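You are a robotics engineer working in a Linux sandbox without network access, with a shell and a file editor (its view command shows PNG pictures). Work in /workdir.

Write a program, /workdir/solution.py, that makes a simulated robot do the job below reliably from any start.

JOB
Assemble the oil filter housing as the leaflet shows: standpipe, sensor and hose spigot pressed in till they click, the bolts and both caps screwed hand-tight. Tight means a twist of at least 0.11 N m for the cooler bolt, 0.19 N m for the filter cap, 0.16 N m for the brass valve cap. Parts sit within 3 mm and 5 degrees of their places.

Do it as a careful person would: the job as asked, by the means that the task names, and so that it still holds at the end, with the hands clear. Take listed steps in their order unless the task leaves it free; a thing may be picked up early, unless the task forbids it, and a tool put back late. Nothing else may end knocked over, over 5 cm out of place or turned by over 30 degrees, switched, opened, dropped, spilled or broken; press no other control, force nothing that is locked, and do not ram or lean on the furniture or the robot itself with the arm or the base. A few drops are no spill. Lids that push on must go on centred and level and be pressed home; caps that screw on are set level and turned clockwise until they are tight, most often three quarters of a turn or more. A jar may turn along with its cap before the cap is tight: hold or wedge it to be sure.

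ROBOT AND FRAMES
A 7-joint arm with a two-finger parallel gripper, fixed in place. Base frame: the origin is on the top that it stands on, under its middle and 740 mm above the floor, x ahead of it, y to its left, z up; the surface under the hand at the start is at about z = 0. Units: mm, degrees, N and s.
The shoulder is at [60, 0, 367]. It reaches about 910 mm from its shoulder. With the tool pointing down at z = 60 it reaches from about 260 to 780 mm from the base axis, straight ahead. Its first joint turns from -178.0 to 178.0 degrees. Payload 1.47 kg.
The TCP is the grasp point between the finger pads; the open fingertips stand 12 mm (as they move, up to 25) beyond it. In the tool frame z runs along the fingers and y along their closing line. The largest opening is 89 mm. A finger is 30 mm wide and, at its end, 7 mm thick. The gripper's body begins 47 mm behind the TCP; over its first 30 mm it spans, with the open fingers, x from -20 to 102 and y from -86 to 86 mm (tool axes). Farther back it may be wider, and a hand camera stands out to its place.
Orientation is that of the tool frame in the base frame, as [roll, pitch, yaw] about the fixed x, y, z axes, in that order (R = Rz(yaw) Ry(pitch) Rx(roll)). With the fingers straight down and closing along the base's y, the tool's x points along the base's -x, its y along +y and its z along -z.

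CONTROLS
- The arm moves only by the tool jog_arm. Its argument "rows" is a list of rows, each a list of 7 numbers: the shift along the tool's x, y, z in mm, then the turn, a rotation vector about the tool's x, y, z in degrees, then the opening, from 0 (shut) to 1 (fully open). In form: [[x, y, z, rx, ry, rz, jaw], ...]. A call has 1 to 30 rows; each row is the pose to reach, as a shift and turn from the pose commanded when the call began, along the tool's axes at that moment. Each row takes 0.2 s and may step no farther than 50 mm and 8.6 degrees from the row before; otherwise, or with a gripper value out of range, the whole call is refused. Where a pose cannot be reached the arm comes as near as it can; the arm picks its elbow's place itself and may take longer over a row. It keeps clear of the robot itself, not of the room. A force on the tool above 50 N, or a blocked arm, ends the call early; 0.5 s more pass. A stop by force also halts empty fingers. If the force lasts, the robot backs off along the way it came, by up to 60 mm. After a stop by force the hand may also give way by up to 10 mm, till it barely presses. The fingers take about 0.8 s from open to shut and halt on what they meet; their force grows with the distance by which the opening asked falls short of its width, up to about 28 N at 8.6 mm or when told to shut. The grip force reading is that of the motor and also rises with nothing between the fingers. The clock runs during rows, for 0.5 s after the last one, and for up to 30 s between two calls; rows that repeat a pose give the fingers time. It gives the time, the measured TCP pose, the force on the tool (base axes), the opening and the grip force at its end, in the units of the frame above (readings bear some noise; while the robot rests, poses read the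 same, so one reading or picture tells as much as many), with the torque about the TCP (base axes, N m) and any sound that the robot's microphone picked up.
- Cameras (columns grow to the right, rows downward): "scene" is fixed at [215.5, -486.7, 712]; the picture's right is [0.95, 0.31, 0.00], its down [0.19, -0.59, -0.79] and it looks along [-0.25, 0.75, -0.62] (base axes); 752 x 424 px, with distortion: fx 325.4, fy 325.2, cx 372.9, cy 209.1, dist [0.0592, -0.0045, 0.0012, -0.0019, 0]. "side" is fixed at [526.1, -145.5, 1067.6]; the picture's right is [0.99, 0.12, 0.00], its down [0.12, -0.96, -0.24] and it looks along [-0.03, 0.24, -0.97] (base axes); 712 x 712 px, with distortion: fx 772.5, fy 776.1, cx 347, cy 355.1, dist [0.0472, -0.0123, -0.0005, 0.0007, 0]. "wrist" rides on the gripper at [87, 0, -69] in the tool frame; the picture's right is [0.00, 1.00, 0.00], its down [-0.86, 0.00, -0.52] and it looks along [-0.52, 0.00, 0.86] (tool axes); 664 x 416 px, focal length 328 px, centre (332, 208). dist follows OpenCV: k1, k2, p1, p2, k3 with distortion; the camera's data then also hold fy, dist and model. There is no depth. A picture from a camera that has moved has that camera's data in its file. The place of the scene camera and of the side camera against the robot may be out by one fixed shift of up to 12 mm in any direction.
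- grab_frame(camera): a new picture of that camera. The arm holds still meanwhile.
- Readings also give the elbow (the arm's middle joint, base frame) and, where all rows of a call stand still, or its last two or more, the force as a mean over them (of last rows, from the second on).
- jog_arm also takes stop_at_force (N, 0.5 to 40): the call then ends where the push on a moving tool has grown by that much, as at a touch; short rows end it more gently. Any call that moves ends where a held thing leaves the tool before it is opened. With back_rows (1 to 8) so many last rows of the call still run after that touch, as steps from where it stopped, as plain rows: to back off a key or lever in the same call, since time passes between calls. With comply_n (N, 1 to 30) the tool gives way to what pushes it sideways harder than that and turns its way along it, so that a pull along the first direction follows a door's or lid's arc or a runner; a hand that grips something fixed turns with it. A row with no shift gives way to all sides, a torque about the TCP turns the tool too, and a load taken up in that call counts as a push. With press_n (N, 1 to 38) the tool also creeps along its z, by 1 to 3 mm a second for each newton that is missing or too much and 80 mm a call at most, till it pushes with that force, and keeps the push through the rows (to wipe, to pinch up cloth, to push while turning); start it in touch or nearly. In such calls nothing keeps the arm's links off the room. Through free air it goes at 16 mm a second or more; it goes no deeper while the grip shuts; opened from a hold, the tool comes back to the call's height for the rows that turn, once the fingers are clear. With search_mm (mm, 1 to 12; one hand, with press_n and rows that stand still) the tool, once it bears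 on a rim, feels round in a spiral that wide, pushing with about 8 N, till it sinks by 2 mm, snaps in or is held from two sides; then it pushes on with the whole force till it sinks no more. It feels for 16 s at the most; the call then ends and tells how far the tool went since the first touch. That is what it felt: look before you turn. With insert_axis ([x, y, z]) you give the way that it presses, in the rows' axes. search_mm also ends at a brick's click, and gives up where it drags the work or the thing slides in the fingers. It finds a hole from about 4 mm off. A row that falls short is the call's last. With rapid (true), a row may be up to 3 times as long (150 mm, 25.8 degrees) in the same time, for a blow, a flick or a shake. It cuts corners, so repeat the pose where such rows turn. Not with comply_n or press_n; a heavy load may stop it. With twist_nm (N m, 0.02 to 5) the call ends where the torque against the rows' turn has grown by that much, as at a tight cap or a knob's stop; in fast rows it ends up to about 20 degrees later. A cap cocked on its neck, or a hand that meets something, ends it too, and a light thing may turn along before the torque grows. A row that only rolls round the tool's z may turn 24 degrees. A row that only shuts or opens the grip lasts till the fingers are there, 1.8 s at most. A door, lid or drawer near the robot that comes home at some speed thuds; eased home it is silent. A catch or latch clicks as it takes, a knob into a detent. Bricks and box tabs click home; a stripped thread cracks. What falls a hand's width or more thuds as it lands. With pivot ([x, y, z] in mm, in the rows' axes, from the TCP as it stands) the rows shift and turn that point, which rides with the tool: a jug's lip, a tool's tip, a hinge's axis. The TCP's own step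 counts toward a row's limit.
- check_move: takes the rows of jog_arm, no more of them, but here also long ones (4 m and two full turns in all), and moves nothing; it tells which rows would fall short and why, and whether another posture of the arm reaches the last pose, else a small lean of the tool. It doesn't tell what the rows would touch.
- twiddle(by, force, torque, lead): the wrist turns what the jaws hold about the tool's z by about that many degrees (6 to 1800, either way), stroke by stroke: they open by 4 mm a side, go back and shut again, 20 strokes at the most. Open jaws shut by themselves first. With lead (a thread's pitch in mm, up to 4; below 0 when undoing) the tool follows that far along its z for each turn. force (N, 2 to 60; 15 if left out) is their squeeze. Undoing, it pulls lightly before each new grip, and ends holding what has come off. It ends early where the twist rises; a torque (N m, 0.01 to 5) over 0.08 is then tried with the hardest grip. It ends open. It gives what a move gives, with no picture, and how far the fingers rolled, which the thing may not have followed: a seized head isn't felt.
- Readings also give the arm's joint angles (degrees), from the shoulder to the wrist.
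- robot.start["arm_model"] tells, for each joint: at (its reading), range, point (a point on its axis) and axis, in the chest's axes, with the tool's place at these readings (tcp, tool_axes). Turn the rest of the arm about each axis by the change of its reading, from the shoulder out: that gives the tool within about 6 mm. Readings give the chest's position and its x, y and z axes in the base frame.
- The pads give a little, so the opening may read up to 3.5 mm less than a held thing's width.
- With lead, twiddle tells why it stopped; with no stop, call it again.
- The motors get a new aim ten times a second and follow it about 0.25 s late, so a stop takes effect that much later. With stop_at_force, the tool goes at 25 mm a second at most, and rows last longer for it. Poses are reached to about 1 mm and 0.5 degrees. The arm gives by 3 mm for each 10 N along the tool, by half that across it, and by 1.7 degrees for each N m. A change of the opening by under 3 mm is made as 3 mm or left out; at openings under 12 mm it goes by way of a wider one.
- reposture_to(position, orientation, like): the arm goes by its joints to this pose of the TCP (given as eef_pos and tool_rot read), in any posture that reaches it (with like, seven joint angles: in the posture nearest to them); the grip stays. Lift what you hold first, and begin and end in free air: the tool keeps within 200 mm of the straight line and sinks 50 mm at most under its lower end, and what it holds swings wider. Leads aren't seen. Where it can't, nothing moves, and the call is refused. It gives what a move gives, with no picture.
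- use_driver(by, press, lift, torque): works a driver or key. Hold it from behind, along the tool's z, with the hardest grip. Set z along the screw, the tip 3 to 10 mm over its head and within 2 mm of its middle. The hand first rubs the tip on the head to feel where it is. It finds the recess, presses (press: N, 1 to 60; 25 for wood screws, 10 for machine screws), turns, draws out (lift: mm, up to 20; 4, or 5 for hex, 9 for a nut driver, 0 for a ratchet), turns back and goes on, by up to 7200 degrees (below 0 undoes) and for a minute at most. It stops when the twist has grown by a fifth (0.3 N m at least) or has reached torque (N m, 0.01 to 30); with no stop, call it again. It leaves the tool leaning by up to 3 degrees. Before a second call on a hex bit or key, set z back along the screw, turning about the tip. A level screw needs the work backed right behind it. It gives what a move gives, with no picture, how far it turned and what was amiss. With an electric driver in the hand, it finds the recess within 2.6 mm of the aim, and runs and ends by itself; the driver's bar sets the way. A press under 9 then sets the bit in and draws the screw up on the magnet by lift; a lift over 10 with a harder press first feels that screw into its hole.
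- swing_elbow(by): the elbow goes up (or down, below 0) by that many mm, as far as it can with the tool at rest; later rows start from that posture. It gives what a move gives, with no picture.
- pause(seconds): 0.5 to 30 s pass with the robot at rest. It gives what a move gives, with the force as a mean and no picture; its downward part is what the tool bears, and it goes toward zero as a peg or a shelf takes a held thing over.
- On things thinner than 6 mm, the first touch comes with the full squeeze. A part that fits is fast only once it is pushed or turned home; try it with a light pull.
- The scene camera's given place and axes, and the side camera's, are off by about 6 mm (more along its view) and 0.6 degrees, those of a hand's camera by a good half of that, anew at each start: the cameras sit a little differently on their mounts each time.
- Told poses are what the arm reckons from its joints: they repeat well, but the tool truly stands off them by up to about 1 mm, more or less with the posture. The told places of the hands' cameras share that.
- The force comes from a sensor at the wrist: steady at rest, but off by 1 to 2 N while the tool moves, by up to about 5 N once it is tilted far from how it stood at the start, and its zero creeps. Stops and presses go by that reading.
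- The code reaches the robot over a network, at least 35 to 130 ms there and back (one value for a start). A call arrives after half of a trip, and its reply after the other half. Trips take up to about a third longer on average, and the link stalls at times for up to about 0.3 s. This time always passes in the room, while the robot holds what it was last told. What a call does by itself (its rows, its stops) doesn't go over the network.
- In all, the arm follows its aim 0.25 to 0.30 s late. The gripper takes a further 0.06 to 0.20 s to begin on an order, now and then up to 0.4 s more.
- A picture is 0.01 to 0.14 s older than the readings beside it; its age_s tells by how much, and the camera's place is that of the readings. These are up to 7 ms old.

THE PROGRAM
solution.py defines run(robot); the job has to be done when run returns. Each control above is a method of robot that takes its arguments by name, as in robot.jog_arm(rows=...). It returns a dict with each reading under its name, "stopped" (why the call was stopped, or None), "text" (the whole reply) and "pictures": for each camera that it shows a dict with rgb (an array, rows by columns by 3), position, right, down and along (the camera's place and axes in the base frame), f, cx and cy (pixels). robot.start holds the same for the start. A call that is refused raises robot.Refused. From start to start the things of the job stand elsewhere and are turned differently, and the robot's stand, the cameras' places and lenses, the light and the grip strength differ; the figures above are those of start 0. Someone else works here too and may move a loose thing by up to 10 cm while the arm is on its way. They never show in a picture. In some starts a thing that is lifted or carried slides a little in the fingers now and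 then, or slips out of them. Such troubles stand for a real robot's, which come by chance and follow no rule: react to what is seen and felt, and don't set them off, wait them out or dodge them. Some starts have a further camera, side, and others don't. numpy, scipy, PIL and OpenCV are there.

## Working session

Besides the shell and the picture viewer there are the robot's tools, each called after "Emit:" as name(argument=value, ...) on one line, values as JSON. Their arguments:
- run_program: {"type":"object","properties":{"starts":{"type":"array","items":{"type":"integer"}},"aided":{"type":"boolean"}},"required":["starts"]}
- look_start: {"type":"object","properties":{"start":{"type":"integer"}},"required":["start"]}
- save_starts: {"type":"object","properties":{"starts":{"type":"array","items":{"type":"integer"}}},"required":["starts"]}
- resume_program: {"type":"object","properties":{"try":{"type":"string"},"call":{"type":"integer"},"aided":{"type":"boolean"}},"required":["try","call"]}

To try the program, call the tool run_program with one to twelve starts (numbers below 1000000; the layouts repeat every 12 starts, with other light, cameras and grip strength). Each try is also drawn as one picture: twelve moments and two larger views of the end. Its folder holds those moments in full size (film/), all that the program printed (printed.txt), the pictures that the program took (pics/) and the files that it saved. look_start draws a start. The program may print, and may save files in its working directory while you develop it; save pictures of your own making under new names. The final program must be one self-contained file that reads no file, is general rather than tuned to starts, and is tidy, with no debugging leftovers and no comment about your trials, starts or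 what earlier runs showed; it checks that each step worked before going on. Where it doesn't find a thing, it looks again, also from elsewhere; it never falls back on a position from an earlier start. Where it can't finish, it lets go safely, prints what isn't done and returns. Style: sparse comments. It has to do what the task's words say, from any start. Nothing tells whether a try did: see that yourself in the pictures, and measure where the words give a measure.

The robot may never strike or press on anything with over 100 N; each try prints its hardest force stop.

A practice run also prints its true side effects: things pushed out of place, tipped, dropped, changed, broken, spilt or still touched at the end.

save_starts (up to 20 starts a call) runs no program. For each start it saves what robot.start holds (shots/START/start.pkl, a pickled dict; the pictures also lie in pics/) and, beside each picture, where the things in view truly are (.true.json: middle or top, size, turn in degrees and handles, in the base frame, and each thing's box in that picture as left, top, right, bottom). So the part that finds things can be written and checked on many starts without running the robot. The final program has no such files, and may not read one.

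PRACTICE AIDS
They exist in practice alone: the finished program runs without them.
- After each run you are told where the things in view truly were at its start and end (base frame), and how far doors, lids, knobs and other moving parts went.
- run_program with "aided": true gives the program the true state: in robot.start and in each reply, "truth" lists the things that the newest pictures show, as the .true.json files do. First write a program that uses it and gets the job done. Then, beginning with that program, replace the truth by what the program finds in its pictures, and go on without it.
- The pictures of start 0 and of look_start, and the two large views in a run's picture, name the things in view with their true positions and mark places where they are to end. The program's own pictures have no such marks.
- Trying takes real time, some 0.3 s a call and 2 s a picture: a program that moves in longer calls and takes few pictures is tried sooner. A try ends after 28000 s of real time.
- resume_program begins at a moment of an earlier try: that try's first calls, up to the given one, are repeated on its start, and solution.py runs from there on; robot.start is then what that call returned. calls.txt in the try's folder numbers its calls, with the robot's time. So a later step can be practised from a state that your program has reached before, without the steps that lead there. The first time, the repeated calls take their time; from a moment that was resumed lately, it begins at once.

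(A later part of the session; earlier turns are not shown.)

```bash
cd /workdir && cat src/j_job.py
```

```text
# ---------------------------------------------------------------- the job

ORDER = (*SEALS, "cooler", "bolt", "sensor", "spigot", "standpipe", "piston", "spring", "brass cap", "filter", "filter cap")

# How far under their width the fingers are told to close on soft parts.
SOFT = {"orange seal": 7, "green seal": 5, "spring": 3}

# How far above its rest a part may be stopped and still be in its seat.
SLACK = {"orange seal": 9, "green seal": 9, "cooler": 9.5, "bolt": 7, "sensor": 5, "spigot": 5, "standpipe": 4, "piston": 6.5,
         "spring": 4, "brass cap": 6, "filter": 6, "filter cap": 5}
SLIDE = 5.0

# Pressed parts: the most force, and whether they click.
PRESSES = {"sensor": (43, True), "spigot": (43, True), "standpipe": (43, True), "cooler": (10, False), "filter": (12, False)}

# The width and the height at which the piston is pinched upright: by its stub, and again under the spring.
PINCHES = {"piston": (7, 66), "spring": (14, 55)}

# Screwed parts: pitch, torque, and the width and height on the part at which the fingertips hold it.
THREADS = {"bolt": (1.25, 0.16, 14, 21.5), "brass cap": (1.5, 0.23, 26, 25), "filter cap": (3.0, 0.27, 32, 71.5)}


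class Job:
    def __init__(self, robot):
        self.world = World()
        self.arm = Arm(robot, self.world)
        self.scout = Scout(self.arm, self.world)
        self.planner = Planner(self.arm, self.world)
        self.taken, self.fetches = None, 0

    def assemble(self):
        if self.world.housing is None:
            self.scout.take_stock(self.scout.find_station())
        for kind in ORDER:
            troubles = 0
            for _ in range(12 * NEEDED[kind] + 6):
                if not self.world.open_seats(kind) or troubles > 6 + 2 * NEEDED[kind]:
                    break
                try:
                    self.advance(kind)
                except Failed as trouble:
                    print(f"{kind}: {trouble}")
                    say("TROUBLE", kind, trouble)  #DBG
                    troubles += 1
                    self.recover(trouble)
            if self.world.open_seats(kind):
                raise Failed(f"the {kind} could not be fitted")

    def advance(self, kind):
        """Take one part to its seat and fasten it, or else bring one to where that can be done."""
        planner = self.planner
        parts, seats = self.scout.locate(kind), self.world.open_seats(kind)
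        target = stage = seats[0]
        if kind == "bolt" and len(seats) > 1:
            # The tilted hand cannot reach every hole; a bolt then waits in another one to be taken from above.
            costs = [planner.access(kind, seat) for seat in seats]
            target = seats[np.argmax(costs)]
            stage = target if max(costs) < min(costs) + 3 else seats[np.argmin(costs)]
        for part, seat in itertools.product(parts, seats):
            if seat.holds(part):
                part.pos[:2] = seat.part.pos[:2] if seat.round else part.pos[:2]
                waiting = seat is not target and stage is not target and part.misses < 2
                goal = target if waiting else seat
                move = planner.pick(part, goal, True) if waiting or part.setbacks > 1 else None
                return self.fasten(self.insert(self.take(part, move, seat.round), goal) if move else part, goal if move else seat)
        plans = []
        for part in parts:
            for seat in self.next_seats(part, stage if part.lying else target) if part.misses < 2 else ():
                move = planner.pick(part, seat)
                if move is not None and move.cost < 7.5 + 2 * self.fetches + 20 * (not part.lying):
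                    plans.append((move.cost - 5 * (not part.lying) + 2 * part.misses, part, seat, move))
        if not plans:
            return self.fetch(parts, stage)
        cost, part, seat, move = min(plans, key=lambda p: p[0])
        say("PLAN", kind, round(cost, 1), "lean", round(angle(move.grip.held.axis, -UP)), "to", self.world.housing.local(seat.part.pos), "stage" * (seat is not target))  #DBG
        placed = self.insert(self.take(part, move), seat)
        self.fetches = 0
        if seat is target:
            self.fasten(placed, seat)

    def next_seats(self, part, seat):
        """Where a part is to go next: one that has fallen over is stood up first."""
        return self.world.stands(part.kind) if part.lying and part.kind not in USUALLY_LYING else [seat]

    def fetch(self, parts, seat):
        """Move a part that cannot be taken well where it lies."""
        planner = self.planner
        self.fetches += 1
        moves = [(planner.snatch(p) if p.kind != "cooler" and p.axis[2] > -0.7 and p.misses < 4 else None, p) for p in parts]
        move, part = min(moves, key=lambda m: (m[0].cost if m[0] else 20) + 2 * m[1].misses)
        plan = planner.drag(part) if move is None or move.cost > 6 or self.fetches % 3 == 0 else None
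        if plan is not None and part.misses < 6:
            say("DRAG", part.kind, plan[1], round(plan[0].cost, 1))  #DBG
            return self.drag(part, *plan)
        if move is None:
            self.scout.doubt(part)
            raise Failed("the part is out of the hand's reach")
        say("SNATCH", part.kind, round(move.cost, 1), "width", move.grip.width, move.opening, move.grip.held.middle)  #DBG
        self.take(part, move)
        self.put_down(seat)

    def approach(self, part, move, seated=False):
        """Go over a part, see that it is still there, and shift the move to where it is now."""
        arm = self.arm
        wide = min(OPEN, max(move.opening + 30, 50))
        arm.set_gap(wide if arm_clearance(move.q[None], self.world.solids(), hand_balls(wide))[0] > 5 else move.opening)
        arm.go(move.q)
        arm.slide(move.points[0], move.R)
        part.inspected = False
        found = self.scout.confirm(part, arm.view())
        if found is None and not part.misses:
            part.misses += 0.5
            raise Failed("the part is not seen where it was")
        part.misses += 1
        if found is not None and not seated:
            T = found.R @ part.R.T if part.kind == "cooler" else swing(part.axis, found.axis)
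            move.R, move.points = T @ move.R, move.points + (found.middle + T @ (move.points[-1] - part.middle) - move.points[-1])
            part.pos, part.R = found.pos, found.R
        arm.opening = move.opening
        arm.slide(move.points[0], move.R, rest=3)

    def descend(self, move, step=3.0, force=5.0):
        """Follow a move down. Returns how far above its end the tool was stopped."""
        arm = self.arm
        if not arm.lower(move.points[2], 5.0, 7.0):
            arm.lower(move.points[3], step, force)
        return arm.p[2] - move.points[3][2]

    def take(self, part, move, seated=False):
        """Grip a part and lift it."""
        arm, width = self.arm, move.grip.width
        self.approach(part, move, seated)
        if self.descend(move) > 2.5:
            arm.back_out(move)
            self.scout.review(part.middle)
            raise Failed("the fingers met something on the way down")
        p, R = arm.p, arm.R
        arm.set_gap(width - SOFT.get(part.kind, width))
        say("shut", arm.gap, "of", width, arm.reply["finger_force"], arm.force, "at", p - move.points[3])  #DBG
        if not max(width - 4.5 - 2 * (part.kind in SOFT), arm.opening + 0.7) < arm.gap < width + 3:
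            if arm.gap < arm.opening + 0.7:
                self.scout.doubt(part)
            arm.set_gap(max(move.opening, arm.gap + 6))
            arm.back_out(move)
            raise Failed("the fingers did not close on the part")
        if seated and part.kind in THREADS and arm.lower(move.points[2], 1.5, 6.0):
            # It has caught its thread.
            arm.slide(p)
            reply = arm.call("twiddle", by=-1800, lead=-THREADS[part.kind][0])
            say("undone", reply["stopped"], reply.get("fingers rolled"), arm.p - p, arm.gap, arm.q)  #DBG
            arm.aim = (arm.p, arm.R)
            arm.set_gap(0)
            p, R = np.array([*arm.p[:2], p[2]]), arm.R
        held = Part(part.kind, R.T @ (part.pos - p), R.T @ part.R)
        if abs(held.axis[1]) < 0.7:
            middle = held.middle * (1, 0, 1)
            held.R = swing(held.axis, held.axis * (1, 0, 1)) @ held.R
            held.pos = middle - held.axis * held.length / 2
        grip = Grip(held, arm.gap)
        self.world.parts.remove(part)
        arm.load, arm.clicked, self.taken = held, False, (part, Move(grip, R, move.points, move.q))
        arm.back_out(move)
        say("lifted", arm.gap, arm.force)  #DBG
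        return grip

    def let_go(self, move):
        arm = self.arm
        arm.relax()
        held, arm.load = arm.load, None
        part = held.moved(arm.p + arm.R @ held.pos, arm.R @ held.R)
        arm.set_gap(max(arm.gap, GRIPPED[held.kind][2] * (held.kind in SOFT)) + 8.5)
        arm.back_out(move)
        return part

    def put_down(self, seat):
        """Lay the held part on a free spot, the way it lay when it was taken."""
        arm, (part, taking) = self.arm, self.taken
        move = self.planner.lay_down(part, taking, self.next_seats(part, seat))
        if move is None:
            raise Failed("there is no free spot on the bench")
        arm.go(move.q)
        arm.slide(move.points[0], move.R)
        short = self.descend(move, 2.0, 4.0)
        part = self.let_go(move)
        say("put down", round(short, 1), part.middle, move.cost)  #DBG
        self.world.parts.append(settled(part))

    def drag(self, part, move, shift):
        """Press the shut fingertips on a part and slide it."""
        arm = self.arm
        self.approach(part, move)
        move.points[3, 2] -= 4
        short = self.descend(move, 1.0, 3.0)
        if short < 10:
            arm.slide(arm.p - UP * 2.2, rest=2)
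            say("pressing", round(short, 1), arm.force)  #DBG
            stop = arm.slide(arm.aim[0] + shift, step=3, stop_at_force=25)
            say("dragged", stop, arm.force)  #DBG
            move.points += (arm.p - move.points[3]) * (1, 1, 0)
        arm.back_out(move)
        self.scout.lose(part, (part.middle + arm.p) / 2)

    def insert(self, grip, seat):
        """Bring the held part to its seat and let it go there."""
        arm, kind = self.arm, grip.held.kind
        move = self.planner.place(grip, seat)
        if move is None:
            raise Failed("there is no way to the seat with this grip")
        arm.go(move.q)
        arm.slide(move.points[0], move.R)
        if abs(arm.gap - grip.width) > 2.5:
            raise Failed("the part has shifted in the fingers")
        check_hold(self, seat)  #DBG
        short = self.descend(move, 1.5, 3.0 if kind in SOFT else 5.0)
        say("inserted", kind, "short", round(short, 1), "foot", self.world.housing.local(arm.p + arm.R @ grip.held.pos), arm.force)  #DBG
        if SLACK[kind] < short < seat.mouth - seat.part.pos[2] + 9 and seat.mouth and kind not in (*SEALS, "cooler"):
            short = self.hop_round(move) if kind == "bolt" else self.rub_round(move)
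            say("searched", round(short, 1), self.world.housing.local(arm.p + arm.R @ grip.held.pos), arm.force, arm.reply["stopped"])  #DBG
        if short > SLACK[kind]:
            arm.relax()
            arm.back_out(move)
            raise Failed("the part did not go into its seat")
        if kind == "piston" and seat.mouth:
            self.bear_down(15, lambda: arm.p[2] < move.points[3][2] + 0.2)
        self.let_go(move)
        part = seat.part.moved(seat.part.pos, seat.part.R)
        self.world.parts.append(part)
        return part

    def hop_round(self, move):
        """Set the held bolt down on places round the aim till it sinks in. Returns how far it is short."""
        arm, ahead = self.arm, turn(UP * yaw_of(move.R[:, 2]))
        above = arm.p[2] + 2.5
        for offset in np.vstack([ring(6)[[0, 3, 1, 4, 5, 2]], ring(11) * 2]) @ ahead.T * 1.7:
            end = move.points[3] + offset
            arm.jog([(np.array([*xy[:2], above]), move.R) for xy in (arm.aim[0], end, end)])
            arm.lower(end, 1.2, 4.0)
            if arm.p[2] - end[2] < SLACK["bolt"]:
                break
        return arm.p[2] - end[2]

    def rub_round(self, move):
        """Rub the held part round the aim till it sinks in. Returns how far it is short."""
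        arm = self.arm
        stop = arm.jog([arm.aim] * 3, press_n=9, search_mm=6, insert_axis=(arm.aim[1].T @ -UP).tolist())
        off = arm.p - move.points[3]
        return off[2] - SLIDE * ("two sides" in (stop or "")) if norm(off[:2]) < 7 else np.inf

    def fasten(self, part, seat):
        """Press or screw a part home, and make sure that it is."""
        kind = part.kind
        part.inspected = False
        part.setbacks += 1
        if kind in THREADS:
            self.screw(part)
        elif kind in SEALS:
            self.push_in(part)
        elif kind in PINCHES:
            self.straighten(part)
        else:
            self.press(part)
        part.pos[2], part.stray = HEIGHTS[kind][1], False
        if kind in (*SEALS, "cooler", "spring"):
            self.see_seated(part, seat)
        part.fitted = True
        say("FITTED", kind, off_truth(self.arm, part), "t", self.arm.reply["t"])  #DBG

    def see_seated(self, part, seat):
        if not self.scout.inspect(part):
            self.scout.lose(part)
            raise Failed("the part is not in its seat")
        part.inspected = True
        skew = 0 if seat.round else abs((yaw_of(part.R[:, 0]) - self.world.housing.yaw + 90) % 180 - 90)
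        say("seated", part.kind, part.pos - seat.part.pos, round(skew, 2))  #DBG
        if norm((part.pos - seat.part.pos)[:2]) > 2 + 0.4 * part.setbacks or skew > 2:
            raise Failed("the part sits askew")

    def come_over(self, part, tips, gap, turning=False):
        arm = self.arm
        move, arc = self.planner.overhead(part, tips, gap, turning)
        arm.set_gap(gap)
        arm.go(move.q)
        arm.slide(move.points[0], move.R)
        return move, arc

    def touch(self, part):
        """Lower the shut fingertips on a part. Returns how far it stands above its home."""
        arm = self.arm
        top = np.array([*part.pos[:2], HEIGHTS[part.kind][1] + part.length + tip_of(0)])
        arm.set_gap(0)
        if arm.gap > 3:
            arm.set_gap(arm.gap + 14)
            return np.inf
        if arm.p[2] < top[2] + 13 or not arm.lower(top + UP * 10, 5.0):
            arm.lower(top - UP * 3.5, 1.0, 3.0)
        say("top", round(arm.p[2] - top[2], 1))  #DBG
        return arm.p[2] - top[2]

    def bear_down(self, most, done):
        """Push down in small steps till that force is reached or done() holds, giving way to forces from the side."""
        arm, log = self.arm, []
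        zero = np.clip(arm.force, -2, 2)
        for _ in range(45):
            if arm.force[2] > most or done():
                break
            stop = arm.slide(arm.aim[0] + (arm.force - zero) * (0.18, 0.18, 0) - UP * (2.0 if arm.force[2] < 12 else 1.3), rest=2)
            log.append(f"{arm.p[2] - tip_of(arm.gap):.1f}:{arm.force[2]:.0f}/{norm(arm.force[:2]):.0f}" + "!" * bool(stop))  #DBG
            if stop:
                break
        say("bear", " ".join(log), "heard" * arm.clicked)  #DBG

    def press(self, part):
        """Press a part home with the shut fingertips."""
        arm = self.arm
        most, clicks = PRESSES[part.kind]
        home = HEIGHTS[part.kind][1] + part.length + tip_of(0)
        move, _ = self.come_over(part, home - tip_of(0) - 1, 0.0)
        if -2 < self.touch(part) < 9:
            self.bear_down(most, lambda: arm.p[2] < home - 2 or (arm.clicked if clicks else arm.p[2] < home + 0.6 and arm.force[2] > 6))
        firm, aim = arm.force[2] > (most - 4 if clicks else 5), arm.aim[0]
        for offset in ring(4) * 3.5:
            if clicks and firm and not arm.clicked and arm.slide(aim + offset, step=2, rest=1):
                break
        height = arm.p[2] - home
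        arm.relax()
        arm.back_out(move)
        clicked = clicks and arm.clicked
        if not (clicked or firm) or not -2 < height < (2.5 if clicked or not clicks else 0.5 + 0.4 * part.setbacks):
            raise Failed("the part did not go home")

    def push_in(self, part):
        """Take a seal by its sides and push it down till it is home; pressed on its top it would only squash."""
        arm, width = self.arm, GRIPPED[part.kind][2]
        top = HEIGHTS[part.kind][1] + part.length
        move, _ = self.come_over(part, DECK + 1.5, width + 8)
        for attempt in range(5):
            height = self.touch(part)
            if attempt == 4 or not 0.9 < height < 7:
                break
            arm.slide(arm.p + UP * 5)
            arm.set_gap(width + 8)
            if not arm.lower(np.array([*part.pos[:2], top + height - 5.5 + tip_of(width)]), 2.0):
                arm.set_gap(0)
                say("pinch", arm.gap)  #DBG
                self.bear_down(28, lambda: arm.gap < 6 or arm.p[2] - tip_of(arm.gap) < DECK + 1.8)
                arm.relax()
                arm.set_gap(width + 8)
            arm.slide(np.array([*part.pos[:2], top + 10 + tip_of(width)]), step=8, rest=1)
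        arm.back_out(move)
        if abs(height) > 2.2:
            part.stray = True
            raise Failed("the part did not go home")

    def straighten(self, part):
        """Pinch the piston from two sides in turn, so that it stands upright; the width tells that it is home."""
        arm, (width, height) = self.arm, PINCHES[part.kind]
        move, arc = self.come_over(part, height, 24.0, True)
        gaps = []
        for roll in (0, min(arc, 90)) * bool(self.descend(move) < 2):
            arm.slide(move.points[3], turn(-UP * roll) @ move.R, rest=1)
            arm.set_gap(width - 3)
            gaps.append(arm.gap)
            arm.set_gap(24)
        say("straightened", gaps)  #DBG
        arm.back_out(move)
        if not gaps or not width - 2.3 < gaps[-1] < width + 2.5:
            raise Failed("the part does not stand in its seat")

    def screw(self, part):
        """Turn a part down till it is tight."""
        arm, kind = self.arm, part.kind
        pitch, torque, width, height = THREADS[kind]
        rest, home = HEIGHTS[kind][:2]
        move, arc = self.come_over(part, part.pos[2] + height, width + 12, True)
        stop, turns, most = None, 0.0, 0.0
        if self.descend(move) < 2:
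            arm.set_gap(0)
            say("screw grip", arm.gap, arm.force, "arc", arc, arm.q)  #DBG
            if width - 4 < arm.gap < width * 1.16 + 2:
                most = (rest - home) / pitch + 2.5
        while turns < most:
            reply = arm.call("twiddle", by=arc, force=15, torque=torque, lead=pitch)
            say("twiddle", reply.get("fingers rolled"), reply["stopped"], arm.p - move.points[3], arm.force, reply["moment"], arm.gap, arm.q[6])  #DBG
            arm.aim, arm.opening, stop = (arm.p, arm.R), arm.gap, reply["stopped"]
            if stop:
                break
            turns += max(reply.get("fingers rolled", arc), arc / 4) / 360
            down = min(turns * pitch, part.pos[2] - home)
            arm.slide(move.points[3] - UP * down, move.R if arc < 360 else swing(arm.R[:, 2], -UP) @ arm.R, rest=1)
        arm.set_gap(width + 12)
        arm.slide(np.array([*part.pos[:2], rest + part.length + 4 + tip_of(0)]), step=10, rest=1)
        height = self.touch(part) if "twist" in (stop or "") else np.inf
        arm.back_out(move)
        if abs(height) > 2:
            raise Failed("the part did not screw down")

    def recover(self, trouble):
        """Get the hand empty after a step has failed."""
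        arm = self.arm
        for _ in range(2):
            if arm.load is not None and isinstance(trouble, Dropped):
                self.scout.lose(arm.load, trouble.where, trouble.spread)
                arm.load = None
                arm.set_gap(arm.gap + 20)
            if arm.load is not None:
                try:
                    self.put_down(self.world.open_seats(arm.load.kind)[-1])
                except Failed as more:
                    trouble = more
        if arm.load is not None:
            raise Failed(f"the {arm.load.kind} could not be put down")

    def leave(self):
        """Take the hand well clear."""
        arm = self.arm
        if arm.load is not None:
            arm.lower(arm.p * (1, 1, 0), 5.0)
            arm.load = None
        arm.set_gap(max(arm.gap + 20, 50))
        arm.slide(arm.aim[0] + UP * np.clip(260 - arm.p[2], 1, 120), stop_at_force=10)


def run(robot):
    job = Job(robot)
    try:
        resume(job)  #DBG
        job.assemble()
        print("The oil filter housing is assembled.")
    except Failed as trouble:
        left = [kind for kind in ORDER if len(job.world.fitted(kind)) < NEEDED[kind]]
        print(f"Stopped: {trouble}. Not done: {', '.join(left)}.")
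    try:
        job.leave()
        say("END cpu", round(time.process_time()), "t", job.arm.reply["t"], "pictures", len(KEPT))  #DBG
    except Failed as trouble:
        print(f"The hand could not be taken clear: {trouble}.")
```

```bash
cd /workdir && cat src/h_plan.py
```

```text
# ---------------------------------------------------------------- choosing grips

# The stretch of each part's axis that may be gripped, and its width there.
GRIPPED = {
    "orange seal": (0, 14, 21), "green seal": (0, 14, 17), "cooler": (14, 47, 57), "bolt": (20, 30, 14),
    "sensor": (24, 42, 17.6), "spigot": (17, 48, 18), "standpipe": (15, 75, 20.2), "piston": (0, 20, 14),
    "spring": (0, 19, 13), "brass cap": (11, 44, 26), "filter": (0, 72, 47), "filter cap": (15, 63, 58.5),
}
PAD = (15.5, 40.0)


class Grip:
    """A way to hold a part: its pose in the tool's frame, and how wide the fingers stand."""

    def __init__(self, held, width, cost=0.0):
        self.held, self.width, self.cost = held, width, cost

    def tool_poses(self, part, spins):
        R = part.R @ about(UP, np.asarray(spins, float)) @ self.held.R.T
        return part.pos - R @ self.held.pos, R

    def reach_down(self):
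        """The lowest height along the part's axis to which the fingertips reach."""
        corners = np.array([(x, 0, tip_of(self.width)) for x in (-PAD[0], PAD[0])])
        return float(((corners - self.held.pos) @ self.held.axis).min())


def grips(part, floor, lowest, leans, lengthwise=False, most=7):
    """Grips across a part's axis whose fingertips stay above the floor and above that height on the part."""
    low, high, width = GRIPPED[part.kind]
    width = 2 * COOLER_BLOCK[0] if lengthwise else width
    tip, out = tip_of(width), []
    heights, step = np.linspace(low, high, int(high - low) + 1), 0.5 if part.kind == "bolt" else 1.5 if high - low < 35 else 3
    wider = [] if part.kind == "cooler" else [
        (s, b) for (s0, r0), (s1, r1) in zip(PROFILES[part.kind], PROFILES[part.kind][1:]) if min(r0, r1) > width / 2 + 1
        for s in np.linspace(s0, s1, 4) for b in np.linspace(-1, 1, 9) * np.sqrt(min(r0, r1) ** 2 - width ** 2 / 4)]
    wider = np.array(wider or [(1e3, 0)])
    for lean in leans:
        R = turn(EY * (180 - lean))
        along, across = R[[0, 2], 2], R[[0, 2], 0]
        s, b = (a.ravel() for a in np.meshgrid(np.arange(low - 14, high + 16, step),
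                                               np.arange(-30, 30.1, 1 if width < 30 else 3)))
        foot = (0, tip) - s[:, None] * along - b[:, None] * across

        def inside(points, margin):
            x, z = np.moveaxis(foot[:, None] + points[:, :1] * along + points[:, 1:] * across, -1, 0)
            return (np.abs(x) < PAD[0] + margin) & (z < tip + margin) & (z > tip - PAD[1] - margin)

        touch = inside(np.column_stack([heights, 0 * heights]), -1.5)
        length = touch.sum(1)
        centre = touch @ heights / np.maximum(length, 1)
        edge = np.array([PAD[0], -PAD[0]])
        corner_s, corner_b = s[:, None] + edge * along[0], b[:, None] + edge * across[0]
        side = np.sign(across[1] + 1e-9) * np.sqrt(max(0.0, 1 - part.axis[2] ** 2))
        over = (part.pos[2] + corner_s * part.axis[2] - corner_b * side).min(1) - floor
        x, z = (foot + centre[:, None] * along).T
        cost = (2.5 * np.maximum(0, 1 - length / min(18, high - low)) + 4 * np.maximum(0, 1 - (tip - z) / min(12, width / 2))
                + np.abs(x) / 40 + np.abs(centre - part.length / 2) / 60 + np.maximum(0, 2.2 - over) * 0.4
                + np.maximum(0, lowest[1] - corner_s.min(1)) * 0.12)
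        good = (length >= 7) & (over > 1.0) & (corner_s.min(1) > lowest[0]) & ~inside(wider, 1.3).any(1)
        taken = []
        for i in np.flatnonzero(good)[np.argsort(cost[good])]:
            if all(norm(foot[i] - foot[j]) > max(3.5, (high - low) / 7) for j in taken):
                grip = Grip(Part(part.kind, (foot[i, 0], 0, foot[i, 1]), R @ turn(UP * 90 * lengthwise)), width, cost[i] + lengthwise)
                if min((s.distance(BODY_BALLS[:, :3]) - BODY_BALLS[:, 3]).min() for s in grip.held.solids()) > 3:
                    out.append(grip)
                taken.append(i)
                if len(taken) == most:
                    break
    return out


def pinches(part, rng, count, daring):
    """Random tool poses at which the pads close on a round part's sides or ends: p, R, width and cost."""
    profile = np.array(PROFILES[part.kind])
    heights = np.arange(0.5, part.length, 1.0)
    radii = np.interp(heights, *profile.T)
    ends = (rng.random(count) < 0.3) & part.lying & (part.length < OPEN - 4)
    skew, tilt, roll, x, y = rng.uniform(-1, 1, (5, count)) * np.array([(22, 48, 28, 16, 5)]).T * daring
    yaw = yaw_of(part.axis) + 90 * ends + 180 * rng.integers(2, size=count) if part.lying else rng.uniform(0, 360, count)
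    R = about(UP, yaw + skew) @ turn(EY * 180) @ about(EY, tilt) @ about(EX, roll)
    station = np.where(ends, part.length / 2, rng.uniform(0, part.length, count))
    depth = 2 + rng.random(count) ** 2 * part.radius
    origin = part.pos + part.axis * station[:, None] - (R @ np.column_stack([x, y, -depth])[..., None])[..., 0]
    line = (part.pos + part.axis * heights[:, None] - origin[:, None]) @ R
    outside = np.hypot(np.maximum(np.abs(line[..., 0]) - PAD[0], 0), np.maximum(line[..., 2], 0))
    covered = (np.abs(line[..., 0]) < PAD[0] - 1) & (line[..., 2] < -1.9)
    radius = (radii * covered).max(1)
    touch = covered & (radii > radius[:, None] - 1.3)
    bulge = np.sqrt(np.maximum(0, radii ** 2 - np.maximum(outside - 1, 0) ** 2)) * (outside < 12)
    sides = touch.any(1) & (bulge.max(1) < radius + 1.3)
    good = np.where(ends, covered[:, 0] & covered[:, -1], sides)
    width = np.where(ends, np.ceil(part.length + part.radius * np.abs(np.radians(skew)) + 0.5), 2 * np.round(radius))
    reach = np.where(ends, 0, np.abs(touch @ heights / np.maximum(touch.sum(1), 1) - part.length / 2))
    cost = (np.abs(tilt) / 50 + np.abs(roll) / 15 + np.abs(skew) / 10 + np.abs(y) / 6 + 5 / depth + reach / 30
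            + np.where(ends, 0.6 + (x / 12) ** 2, 3 / np.maximum(touch.sum(1), 2)))
    good &= width < OPEN - 2
    tips = np.array([tip_of(w) for w in width[good]])
    return origin[good] - R[good, :, 2] * tips[:, None], R[good], width[good], cost[good]


def pose_costs(p, R, solids):
    """What it costs the arm to reach each pose; infinite where it cannot."""
    out = np.full(len(p), np.inf)
    for i in range(0, len(p), 200):
        q, cost = postures(p[i:i + 200], R[i:i + 200], 12.0)
        rows, best = np.arange(len(q))[:, None], np.argsort(cost, 1)[:, :10:2]
        q, cost = q[rows, best], cost[rows, best]
        some = np.isfinite(cost)
        if some.any():
            room = arm_clearance(q[some], solids)
            cost[some] += np.where(room > 3, (30 - room) / 15, np.inf)
        out[i:i + 200] = cost.min(1)
    return out


def tightness(room, least):
    return np.where(room > least, 1.5 / (np.maximum(room, least) + 0.3), np.inf)


def opening_costs(p, R, width, solids, own=()):
    """How tight it is for the open hand at each pose, and the opening to come in with."""
    cost, openings = np.full(len(p), np.inf), np.zeros(len(p))
    for extra, penalty in ((16, 0.0), (8, 0.8)) + ((24, 0.2), (5, 1.5)) * bool(own):
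        opening = min(OPEN, width + extra)
        tried = tightness(hand_clearance(p, R, hand_balls(opening), solids), 0.7) + penalty
        if own:
            balls = finger_balls(opening)
            points = balls[:, :3] @ np.swapaxes(R, 1, 2) + p[:, None]
            tried += tightness(np.min([s.distance(points) - balls[:, 3] for s in own], (0, 2)), 0.8)
        openings, cost = np.where(tried < cost, opening, openings), np.minimum(tried, cost)
    return cost, openings


class Move:
    """A straight way in: the tool's orientation, its points from high to deep, and the posture at the first."""

    def __init__(self, grip, R, points, q, opening=None, cost=0.0):
        self.grip, self.R, self.points, self.q, self.opening, self.cost = grip, R, points, q, opening, cost


class Planner:
    def __init__(self, arm, world):
        self.arm, self.world = arm, world

    def way_in(self, p, R, gap, held, solids, rise=0.0, straight=8.0):
        """Points from over the clutter down to a pose, and the posture to begin in, or None.

        The last stretch is straight down. The way is free both with the held part and with that part left at its end.
        """
        hand, empty = hand_balls(gap, held), hand_balls(gap)
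        lowest = p[2] + (hand[:, :3] @ R[2] - hand[:, 3]).min()
        height = max(HEADROOM + 8 - lowest, rise + 12, 45)
        inward = unit((SHOULDER - p) * (1, 1, 0))
        ways = [UP, unit(UP - R[:, 2]), UP + inward * 0.5, UP - inward * 0.5, unit(UP * 0.4 - R[:, 2])]
        left = [] if held is None else held.moved(p + R @ held.pos, R @ held.R).solids()
        for way in ways:
            turning = p + UP * straight
            points = np.array([turning + way * (height - straight) / max(way[2], 0.55), turning, p])
            points = np.vstack([points[0], (points[0] + turning) / 2, points[1:]])
            dense = np.vstack([np.linspace(a, b, 8) for a, b in zip(points, points[1:])])
            room = hand_clearance(dense, R[None], empty, solids + left)
            laden = hand_clearance(dense[:16 if rise else None], R[None], hand, solids)
            if room.min() < min(room[-1] - 0.3, 2.5) or laden.min() < min(laden[-1] - 0.3, 2.0) or laden[0] < 5:
                continue
            found = line_posture(points, R, solids, self.arm.q)
            if found is not None:
                return points, found[0][0]
        return None

    def depth(self, grip, seat):
        """How far short of its seat a part has to be let go for the fingers to stay above the rim."""
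        return max(0.0, seat.rim + 1.2 - seat.part.pos[2] - grip.reach_down())

    def placings(self, grip, seat, solids, spins):
        p, R = grip.tool_poses(seat.part, spins)
        p = p + UP * self.depth(grip, seat)
        room = np.minimum(*(hand_clearance(p, R, hand_balls(gap), solids) for gap in (grip.width, min(OPEN, grip.width + 8))))
        return p, R, tightness(room, 0.6)

    def place(self, grip, seat, without=()):
        """The way to bring a part held in that grip to its seat, or None."""
        solids = self.world.solids(without)
        p, R, cost = self.placings(grip, seat, solids, np.arange(0, 360, 7.5 if seat.round else 180))
        some = np.isfinite(cost)
        cost[some] += pose_costs(p[some], R[some], solids)
        for i in np.argsort(cost)[:min(10, np.isfinite(cost).sum())]:
            rise = max(0.0, seat.mouth - seat.part.pos[2] - self.depth(grip, seat))
            lowest = (p[i] + R[i] @ grip.held.pos)[2]
            way = self.way_in(p[i], R[i], min(OPEN, grip.width + 8), grip.held, solids, max(rise, HEADROOM - lowest), rise + 8)
            if way is not None:
                return Move(grip, R[i], *way)
        return None

    def access(self, kind, seat):
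        """What it costs to bring a part that lies in the open to a seat; infinite if that cannot be done."""
        part = resting(kind, np.zeros(3), 0, frame(heading(0, LYING[kind]), UP), 0)
        free, solids = seat.rim + 1.2 - seat.part.pos[2], self.world.solids()
        best = np.inf
        for grip in grips(part, 0, (free - seat.least, free), (76, 83, 90), most=2):
            p, R, cost = self.placings(grip, seat, solids, np.arange(0, 360, 15))
            some = np.isfinite(cost)
            if some.any():
                best = min(best, grip.cost + (cost[some] + pose_costs(p[some], R[some], solids)).min())
        return best

    def overhead(self, part, tips, gap, turning=False):
        """The way straight down over a part till the fingertips are at that height, and how far the hand can roll there."""
        p = np.array([*part.pos[:2], tips + tip_of(gap)])
        solids = self.world.solids([other for other in self.world.parts if norm((other.pos - part.pos)[:2]) < 4])
        R = about(-UP, np.arange(0, 360, 10.0)) @ turn(EY * 180)
        room = hand_clearance(p, R, hand_balls(gap), solids)
        points = p + np.outer([max(60, part.pos[2] + part.length + 35 - tips), 30, 10, 0], UP)
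        options = []
        for i in np.flatnonzero(room > 0.3):
            ahead = np.roll(room, -i) > 0.3
            arc = 360 if ahead.all() else min(90, 10 * (ahead.argmin() - 1))
            if turning and arc < 30:
                continue
            found = line_posture(points, R[i], solids, self.arm.q, lambda q: turning * ((q[:, 6] + 20) / 60) ** 2)
            if found is not None:
                options.append((Move(None, R[i], points, found[0][0], gap, found[1] + 3 / room[i] + turning * 300 / max(arc, 1)), arc))
        if not options:
            raise Failed(f"the hand cannot get over the {part.kind}")
        return min(options, key=lambda o: o[0].cost)

    def pick(self, part, seat, plumb=False):
        """The way to take a part so that it can then be brought to its seat, or None."""
        solids, lying = self.world.solids([part]), part.lying
        if lying:
            part.R = frame(part.axis, UP)
        floor = self.world.floor(part.pos + part.axis * np.mean(GRIPPED[part.kind][:2]))
        free = seat.rim + 1.2 - seat.part.pos[2]
        leans = (48, 55, 62, 69, 76, 83, 90, 94, 98) if lying else (0,) if plumb else (0, 12, -12, 24, -24, 35, -35, 45, -45, 58)
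        spins = (0, 12, -12, 180, 192, 168) if lying else np.arange(0, 360, 15 if seat.round else 180)
        choice = grips(part, floor, (free - seat.least, free), leans)
        if not seat.round:
            choice += grips(part, floor, (free - seat.least, free), leans, True)
        options, arm_costs = [], {}

        def arm_cost(key, p, R, cost):
            known = arm_costs.setdefault(key, np.full(len(p), np.nan))
            some = np.isfinite(cost) & np.isnan(known)
            known[some] = pose_costs(p[some], R[some], solids)
            return np.where(np.isfinite(cost), cost + known, np.inf)

        for grip in choice:
            lean = round(np.degrees(np.arctan2(grip.held.axis[0], -grip.held.axis[2])))
            key = (lean, grip.width) if seat.round else grip
            p, R = grip.tool_poses(part, spins)
            cost, openings = opening_costs(p, R, grip.width, solids)
            cost = arm_cost(("pick", key), p, R, cost + np.abs(R[:, 2, 1]) * 4)
            if np.isfinite(cost).any():
                there = arm_cost(("place", key), *self.placings(grip, seat, solids, np.arange(0, 360, 15 if seat.round else 180)))
                cost += there.min() + grip.cost + (0 if lying else abs(lean) / 30)
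                options += [(cost[i], grip, p[i], R[i], openings[i]) for i in np.argsort(cost)[:3] if np.isfinite(cost[i])]
        placeable = {}
        for cost, grip, p, R, opening in sorted(options, key=lambda o: o[0])[:40]:
            way = self.way_in(p, R, opening, grip.held, solids) if placeable.get(grip, True) else None
            if way is not None and grip not in placeable:
                placeable[grip] = self.place(grip, seat, [part])
            if way is not None and placeable[grip]:
                return Move(grip, R, *way, opening, cost)
        return None

    def snatch(self, part):
        """The way to take a round part merely to move it, or None."""
        solids, options = self.world.solids([part]), []
        near = [s for s in solids if s.distance(part.middle) < 240]
        for batch in range(14):
            p, R, width, cost = pinches(part, self.arm.rng, 1500, min(1.0, 0.35 + 0.2 * batch))
            for size in np.unique(width):
                i = np.flatnonzero(width == size)
                i = i[hand_clearance(p[i], R[i], finger_balls(min(OPEN, size + 5)), near, 2.0) > 0.7]
                i = i[np.argsort(cost[i])[:150]]
                if len(i):
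                    tight, openings = opening_costs(p[i], R[i], size, near, part.solids())
                    total = cost[i] + tight
                    free = np.isfinite(total)
                    total[free] += pose_costs(p[i][free], R[i][free], solids)
                    options += [(c, size, p[j], R[j], o) for c, j, o in zip(total, i, openings) if np.isfinite(c)]
            if len(options) > 25 and min(o[0] for o in options) < 2.5 + batch / 2:
                break
        for cost, width, p, R, opening in sorted(options, key=lambda o: o[0])[:60]:
            grip = Grip(Part(part.kind, R.T @ (part.pos - p), R.T @ part.R), width)
            way = self.way_in(p, R, opening, grip.held, solids)
            if way is not None:
                return Move(grip, R, *way, opening, cost)
        return None

    def free_spots(self, part):
        """Clear places on the bench within easy reach, best first."""
        world = self.world
        spots = world.housing.at(level_grid((-330, -235), (401, 150), 24, 12).reshape(-1, 3))
        room = np.min([s.distance(spots) for s in world.solids([part])], 0) - part.length / 2
        cost = (((norm((spots - SHOULDER)[:, :2]) - 430) / 170) ** 2 + 70 / np.maximum(room, 1)
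                + norm(spots - world.housing.origin) / 500)
        taken = []
        for i in np.argsort(cost)[:(room > 35).sum()]:
            if room[i] > 35 and all(norm(spots[i] - t) > 90 for t in taken):
                taken.append(spots[i])
        return [spot * (1, 1, 0) for spot in taken[:4]]

    def lay_down(self, part, move, seats):
        """The way to put a part down where it can be taken well for one of the seats, or None."""
        solids, best = self.world.solids([part]), (np.inf, None)
        balls = part.balls()
        sink = ((balls[:, :3] @ part.R[2]) - balls[:, 3]).min() + part.pos[2]
        for spot in self.free_spots(part):
            for yaw in range(0, 360, 40):
                T = turn(UP * yaw)
                laid = part.moved(spot + T @ (part.pos - part.middle * (1, 1, 0)) - UP * sink, T @ part.R)
                R = T @ move.R
                p = laid.pos - R @ move.grip.held.pos + UP
                hand = hand_balls(min(OPEN, move.grip.width + 16))
                p[2] += max(0.0, 1.2 - (p[2] + (hand[:, :3] @ R[2] - hand[:, 3]).min()))
                way = self.way_in(p, R, min(OPEN, move.grip.width + 16), move.grip.held, solids)
                if way is None:
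                    continue
                laid = settled(laid)
                planner = Planner(self.arm, self.world.instead(part, laid))
                cost = min((m.cost for m in (planner.pick(laid, seat) for seat in seats) if m), default=99.0)
                if cost < best[0]:
                    best = (cost, Move(move.grip, R, *way, None, cost))
            if best[0] < 7:
                break
        return best[1]

    def drag(self, part):
        """The way to press the shut fingertips on a part, and the shift that draws it into the open; or None."""
        solids, rng = self.world.solids([part]), self.arm.rng
        near = [s for s in solids if s.distance(part.middle) < 320]
        low, high, width = GRIPPED[part.kind]
        top = part.pos + part.axis * (low + high) / 2 + UP * width / 2 if part.lying else part.middle + UP * part.length / 2
        tilt = rng.uniform(-45, 45, 1200) * (np.arange(1200) % 2)
        R = about(UP, rng.uniform(0, 360, 1200)) @ turn(EY * 180) @ about(EY, tilt)
        x = np.where(tilt == 0, rng.uniform(-11, 11, 1200), -14.5 * np.sign(R[:, 2, 0]))
        p = top - (R @ np.column_stack([x, rng.uniform(-3, 3, 1200), 0 * x + tip_of(0)])[..., None])[..., 0]
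        hand = hand_balls(0.0)
        cost = tightness(hand_clearance(p, R, hand, near), 0.7) + np.abs(tilt) / 30 + np.abs(x) / 25
        some = np.flatnonzero(np.isfinite(cost))
        cost[some] += pose_costs(p[some], R[some], solids)
        some = np.argsort(cost)[:min(60, np.isfinite(cost).sum())]
        for shift in self.drags(part, near)[:8]:
            for i in some:
                line = np.linspace(p[i], p[i] + shift, 9)
                if hand_clearance(line, R[i][None], hand, near).min() > 0.7 and np.isfinite(pose_costs(line[-1:], R[i][None], solids)[0]):
                    way = self.way_in(p[i], R[i], 0.0, None, solids)
                    if way is not None:
                        return Move(None, R[i], *way, 0.0, cost[i]), shift
        return None

    def drags(self, part, solids):
        """Level shifts along which a part can slide, best first."""
        balls, options = part.balls(), []
        centres = balls[:, :3] @ part.R.T + part.pos + UP * 2
        walls = [s for s in solids if s.centre[2] + s.reach[2] > centres[:, 2].min()]
        here = clearance(centres, balls[:, 3], solids).min()
        for yaw, length in itertools.product(range(0, 360, 15), (30, 50, 75)):
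            shift = heading(yaw_of(part.axis) + yaw) * length
            path = centres + np.linspace(0, 1, 12)[1:, None, None] * shift
            if clearance(path, balls[:, 3], solids).min() > min(here, 0) - 1:
                room = min([s.distance(path[-1]) - balls[:, 3] for s in walls], key=np.min, default=balls[:, 3] + 99).min()
                far = max(0.0, norm((part.middle + shift - SHOULDER)[:2]) - 690)
                rolling = part.lying * abs(np.sin(np.radians(yaw)))
                options.append((25 / (min(room, 30) + 5) + far / 50 + 3 * rolling + length / 100, shift))
        return [shift for _, shift in sorted(options, key=lambda o: o[0])]
```

```bash
cd /workdir && cat src/f_arm.py src/y_debug.py build.py
```

```text
# ---------------------------------------------------------------- driving the arm

class Arm:
    """The robot, with its last readings and the pose it was last told."""

    def __init__(self, robot, world):
        self.robot, self.world = robot, world
        self.rng = np.random.default_rng(1)
        self.mount = np.zeros(6)
        self.load = None
        self.clicked = False
        self.read(robot.start)
        self.aim = (self.p, self.R)
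        self.opening = self.gap

    def read(self, reply):
        self.reply = reply
        self.p = np.array(reply["eef_pos"], float)
        self.R = Rotation.from_euler("xyz", reply["tool_rot"], degrees=True).as_matrix()
        self.q = np.array(reply["joint angles"], float)
        self.gap = float(reply["finger_gap"])
        self.force = np.array(reply["contact_force"], float)
        return reply

    def call(self, name, **arguments):
        before = self.p
        try:
            reply = self.read(getattr(self.robot, name)(**arguments))
        except self.robot.Refused as refusal:
            say("REFUSED", name, "from", self.q, "to", np.array(arguments.get("like", 0)), "p", self.p, np.array(arguments.get("position", 0)), self.load and self.load.kind)  #DBG
            raise Failed(f"{name} was refused: {refusal}")
        trace(self, name, arguments)  #DBG
        self.clicked |= any("heard" in line and "snap" in line for line in reply["text"].splitlines())
        if self.load is not None and ("left the tool" in (reply["stopped"] or "") or self.gap < self.opening + 0.4):
            self.aim = (self.p, self.R)
            raise Dropped(self.load.kind, before, self.p)
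        return reply

    def jog(self, poses, **options):
        """Run one row for each pose. Returns why the arm stopped early, or None."""
        p0, R0 = self.aim
        jaw = float(np.clip(self.opening / OPEN, 0, 1))
        rows = [[*map(float, R0.T @ (p - p0)), *map(float, turn_of(R0.T @ R)), jaw] for p, R in poses]
        stopped = self.call("jog_arm", rows=rows, **options)["stopped"]
        lost = stopped or "press_n" in options or norm(self.p - poses[-1][0]) > 14 + norm(self.force)
        self.aim = (self.p, self.R) if lost else poses[-1]
        return stopped

    def slide(self, p, R=None, step=25.0, rest=0, **options):
        """Move the tool along a straight line."""
        p0, R0 = self.aim
        spin = np.zeros(3) if R is None else turn_of(R @ R0.T)
        count = int(np.clip(np.ceil(max(norm(p - p0) / step, norm(spin) / 6)), 1, 30 - rest))
        poses = [(p0 + (p - p0) * s, turn(spin * s) @ R0) for s in np.arange(1, count + 1) / count]
        return self.jog(poses + poses[-1:] * rest, **options)

    def lower(self, p, step, force=5.0):
        """Move along a line until something is touched. Tells whether it was."""
        while norm(p - self.aim[0]) > step * 28:
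            if self.slide(self.aim[0] + unit(p - self.aim[0]) * step * 25, step=step, stop_at_force=force):
                return True
        return bool(self.slide(p, step=step, rest=1, stop_at_force=force))

    def relax(self):
        """Stop pushing: aim at where the tool is."""
        if norm(self.p - self.aim[0]) > 1.5:
            self.slide(self.p, step=5, rest=1)

    def back_out(self, move):
        """Leave the way that a move came in."""
        start = move.points[-1]
        offset = (self.aim[0] - start) * (1, 1, 0) if norm((self.aim[0] - start)[:2]) < 8 else 0
        for point, step in zip(move.points[-2::-1], (6, 15, 25)):
            if point[2] > self.aim[0][2] + 1:
                self.slide(point + offset, step=step)

    def set_gap(self, gap):
        self.opening = float(np.clip(gap, 0, OPEN))
        self.jog([self.aim] * 3)

    def hand(self):
        return hand_balls(self.gap, self.load)

    def hop(self, q):
        p, R = (a[0] for a in tool_pose(q))
        orientation = Rotation.from_matrix(R @ turn((0.003, 0.004, 0))).as_euler("xyz", degrees=True)
        stopped = self.call("reposture_to", position=p.tolist(), orientation=orientation.tolist(), like=q.tolist())["stopped"]
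        self.aim = (self.p, self.R) if stopped else (p, R)
        if stopped:
            raise Failed(f"the arm was stopped on its way: {stopped}")

    def go(self, goal):
        """Go to a posture by short joint moves round whatever is known to be in the way."""
        for attempt in range(4):
            router = Router(self.world.solids(), self.hand(), self.rng)
            router.MARGIN = (16.0, 24.0, 10.0, 16.0)[attempt]
            path = router.route(self.q, goal)
            if path is None:
                if attempt >= 2:
                    break
                continue
            try:
                for q in self.stages(path, 1.0 if attempt == 0 else 0.5):
                    self.hop(q)
                    if apart(self.q, q) > 45:
                        break
                else:
                    return
            except Failed as trouble:
                print("  route:", trouble)  #DBG
                if isinstance(trouble, Dropped) or "refused" not in str(trouble):
                    raise
        raise Failed("there is no free way for the arm")

    @staticmethod
    def stages(path, scale):
        """Cut a path into hops so short that the arm goes them as planned."""
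        for a, b in zip(path, path[1:]):
            for count in range(1, 20):
                q = a + np.linspace(0, 1, 2 * count + 1)[:, None] * (b - a)
                p = tool_pose(q)[0]
                bow = norm(p[1::2] - (p[:-1:2] + p[2::2]) / 2).max()
                if np.abs((b - a) * (1, 1, 1, 1, 0.8, 1, 0.5)).max() / count < 50 * scale and bow < 35 * scale:
                    break
            yield from q[2::2]

    def view(self, camera="wrist"):
        reply = self.robot.grab_frame(camera=camera)
        view = self.make_view(reply["pictures"][camera], camera)
        keep_view(self, view, reply["pictures"][camera], camera)  #DBG
        return view

    def make_view(self, picture, camera):
        if camera != "wrist":
            return View(picture)
        view = View(picture, self.mount)
        R = view.told_axes @ CAMERA_AXES.T
        view.tool = (self.p, self.R)
        for x, y, z, r in finger_balls(self.gap):
            centre = view.told + R @ ((x, y, z) - CAMERA_AT)
            depth = (centre - view.eye) @ view.axes[:, 2]
            if depth > 25:
                size = (r + 2.2) * view.focal[0] / depth * norm(centre - view.eye) / depth
                cv2.circle(view.free, tuple(int(c) for c in view.project(centre).round()), int(size), 0, -1)
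        return view

    def look(self, target, distance, slants=(0, 15, 30), prefer=None, avoid=(), upper=25.0):
        """Take a picture of a point from about that distance, as nearly from the first slant as may be.

        prefer rates the camera's axes; avoid holds views whose line of sight is not to be repeated.
        """
        solids = self.world.solids()
        poses, costs = [], []
        for slant, scale in itertools.product(slants, (1.0, 1.25, 1.6)):
            for bearing in range(0, 360, 30) if slant else (0,):
                sight = -heading(bearing, 90 - slant)
                eye = target - sight * distance * scale
                if hidden(target[None], eye, solids + [COLUMN], upper)[0]:
                    continue
                again = sum(3 * max(0.0, 1 - angle(sight, target - v.eye) / 30) for v in avoid)
                for roll in range(0, 360, 30):
                    axes = frame(sight, heading(roll)) @ turn(-EX * 6)
                    R = axes @ CAMERA_AXES.T
                    poses.append((eye - R @ CAMERA_AT, R))
                    costs.append(abs(slant - slants[0]) / 14 + (scale - 1) * 4 + again + (prefer(axes) if prefer else 0))
        if not poses:
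            raise Failed("there is no line of sight")
        p, R = (np.array(a) for a in zip(*poses))
        q, cost = postures(p, R, 8.0)
        cost = cost + travel(self.q, q) / 90
        pick = cost.argmin(1)
        q, cost = q[np.arange(len(p)), pick], cost.min(1) + costs
        order = np.argsort(cost)[:np.isfinite(cost).sum()]
        tries = 0
        for i in range(0, len(order), 30):
            some = order[i:i + 30]
            for j in some[arm_clearance(q[some], solids + [BLANKET], self.hand()) > 12]:
                try:
                    self.go(q[j])
                    return self.view()
                except Failed:
                    tries += 1
                    if tries > 3:
                        raise
        raise Failed("there is no place to look from")
import pickle, time  #DBG
np.set_printoptions(precision=2, suppress=True, linewidth=170)  #DBG
KEPT = []; T0 = time.time()  #DBG
TRACE = open("trace.txt", "w")  #DBG
COUNT = [0]  #DBG
def trace(arm, name, arguments):  #DBG
    r = arm.reply; COUNT[0] += 1  #DBG
    a = {k: v for k, v in arguments.items() if k not in ("rows", "position", "orientation", "like")}  #DBG
    extra = [l for l in r["text"].split("\n") if not l.startswith(("t:", "eef_pos", "tool_rot", "contact_force", "moment", "finger_", "joint", "elbow", "chest", "stop", "truth"))]  #DBG
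    dev = f"dev {np.abs(arm.q - arguments['like']).max():.0f}" if "like" in arguments else (np.array(arguments["rows"][-1]), len(arguments["rows"])) if "rows" in arguments else ""  #DBG
    if "like" in arguments and np.abs(arm.q - arguments["like"]).max() > 9: print("   DEVIATED", COUNT[0], "from", getattr(arm, "last_q", None), "like", np.array(arguments["like"]), "got", arm.q, file=TRACE)  #DBG
    arm.last_q = arm.q  #DBG
    with open("state.pkl", "ab") as f: pickle.dump(dict(call=COUNT[0], mount=arm.mount, opening=arm.opening, load=arm.load and (arm.load.kind, arm.load.pos, arm.load.R), places=[w and (w.origin, w.yaw) for w in (arm.world.housing, arm.world.rack, arm.world.leaflet)], parts=[(w.kind, w.pos, w.R, w.fitted) for w in arm.world.parts]), f)  #DBG
    print(COUNT[0], r["t"], f"w{time.time() - T0:.0f}", name[:7], dev, a, "p", arm.p, "F", arm.force, "M", r["moment"], "gap", arm.gap, r["finger_force"], (r["stopped"] or "")[:110], " | ".join(extra), file=TRACE, flush=True)  #DBG
def keep_view(arm, view, picture, camera):  #DBG
    COUNT[0] += 1  #DBG
    view.number = len(KEPT); KEPT.append(COUNT[0])  #DBG
    print(COUNT[0], "picture", view.number, camera, file=TRACE, flush=True)  #DBG
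    with open("views.pkl", "ab") as f:  #DBG
        pickle.dump(dict(call=COUNT[0], camera=camera, picture={**picture, "rgb": cv2.imencode(".png", picture["rgb"])[1]}, p=arm.p, R=arm.R, gap=arm.gap, q=arm.q, mount=arm.mount, load=arm.load and (arm.load.kind, arm.load.pos, arm.load.R), places=[w and (w.origin, w.yaw) for w in (arm.world.housing, arm.world.rack, arm.world.leaflet)], parts=[(w.kind, w.pos, w.R, w.fitted) for w in arm.world.parts], truth=arm.reply.get("truth")), f)  #DBG
def say(*words):  #DBG
    print("##", f"[{COUNT[0]}]", *words, file=TRACE, flush=True)  #DBG
def restore(job, run, call):  #DBG
    import glob  #DBG
    folder = glob.glob(f"/workdir/runs/{run}*")[0]; d = None  #DBG
    for name in ("views.pkl", "state.pkl"):  #DBG
        try:  #DBG
            with open(f"{folder}/{name}", "rb") as f:  #DBG
                while True:  #DBG
                    e = pickle.load(f)  #DBG
                    if e["call"] <= call + 1 and (d is None or e["call"] >= d["call"]): d = e  #DBG
        except (EOFError, FileNotFoundError): pass  #DBG
    w, arm = job.world, job.arm; COUNT[0] = call  #DBG
    w.housing, w.rack, w.leaflet = [p and Place(*p) for p in d["places"]]; arm.mount = d["mount"]  #DBG
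    for k, p, R, fitted in d["parts"]: w.parts.append(Part(k, p, R)); w.parts[-1].fitted = fitted  #DBG
    arm.load = d["load"] and Part(*d["load"]); arm.opening = d.get("opening", arm.gap)  #DBG
NAMES={'cooler bolt':'bolt','white standpipe':'standpipe','oil pressure sensor':'sensor','filter cap':'filter cap','oil filter':'filter','new oil cooler':'cooler','large orange seal':'orange seal','small green seal':'green seal','valve piston':'piston','valve spring':'spring','brass valve cap':'brass cap','hose spigot':'spigot'}  #DBG
def off_truth(arm, part):  #DBG
    T = [t for t in arm.reply.get("truth") or [] if NAMES.get(t["name"]) == part.kind]  #DBG
    if not T: return ""  #DBG
    t = min(T, key=lambda t: norm(part.middle - t["centre"]))  #DBG
    return f"<truth {(t['centre'] - part.middle).round(1).tolist()} tilt {t.get('tilt')}>"  #DBG
def resume(job):  #DBG
    import os  #DBG
    if os.path.exists("/workdir/resume.txt") and job.arm.reply["t"] > 5:  #DBG
        run, call = open("/workdir/resume.txt").read().split(); restore(job, run, int(call))  #DBG
def check_hold(job, seat):  #DBG
    arm, held = job.arm, job.arm.load; view = arm.view()  #DBG
    def pose_of(x):  #DBG
        R = arm.R @ turn(EY * x[3]) @ held.R  #DBG
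        return arm.p + arm.R @ (held.middle + x[:3]) - R[:, 2] * held.length / 2, R  #DBG
    x = fit_outline([view], outline_of(held.kind), pose_of, (1.5, 0.4, 1.5, 4), (4, 2.5, 1.5, 1.2))  #DBG
    arm.jog([arm.aim])  #DBG
    say("in hand", x.round(1), np.round(rating(view, held.moved(*pose_of(x * 0)), []), 2), np.round(rating(view, held.moved(*pose_of(x)), []), 2), off_truth(arm, held.moved(*pose_of(x * 0))))  #DBG
import glob,sys
final='final' in sys.argv
extra=[a for a in sys.argv[1:] if a.endswith('.py')]
fs=sorted(glob.glob('/workdir/src/*.py'))
s=''.join(open(f).read() for f in fs+extra)
if final: s=''.join(l for l in s.splitlines(True) if not l.rstrip().endswith('#DBG')).rstrip()+'\n'
compile(s,'solution.py','exec')
open('/workdir/solution.py','w').write(s); print(len(s.splitlines()),'lines')
```

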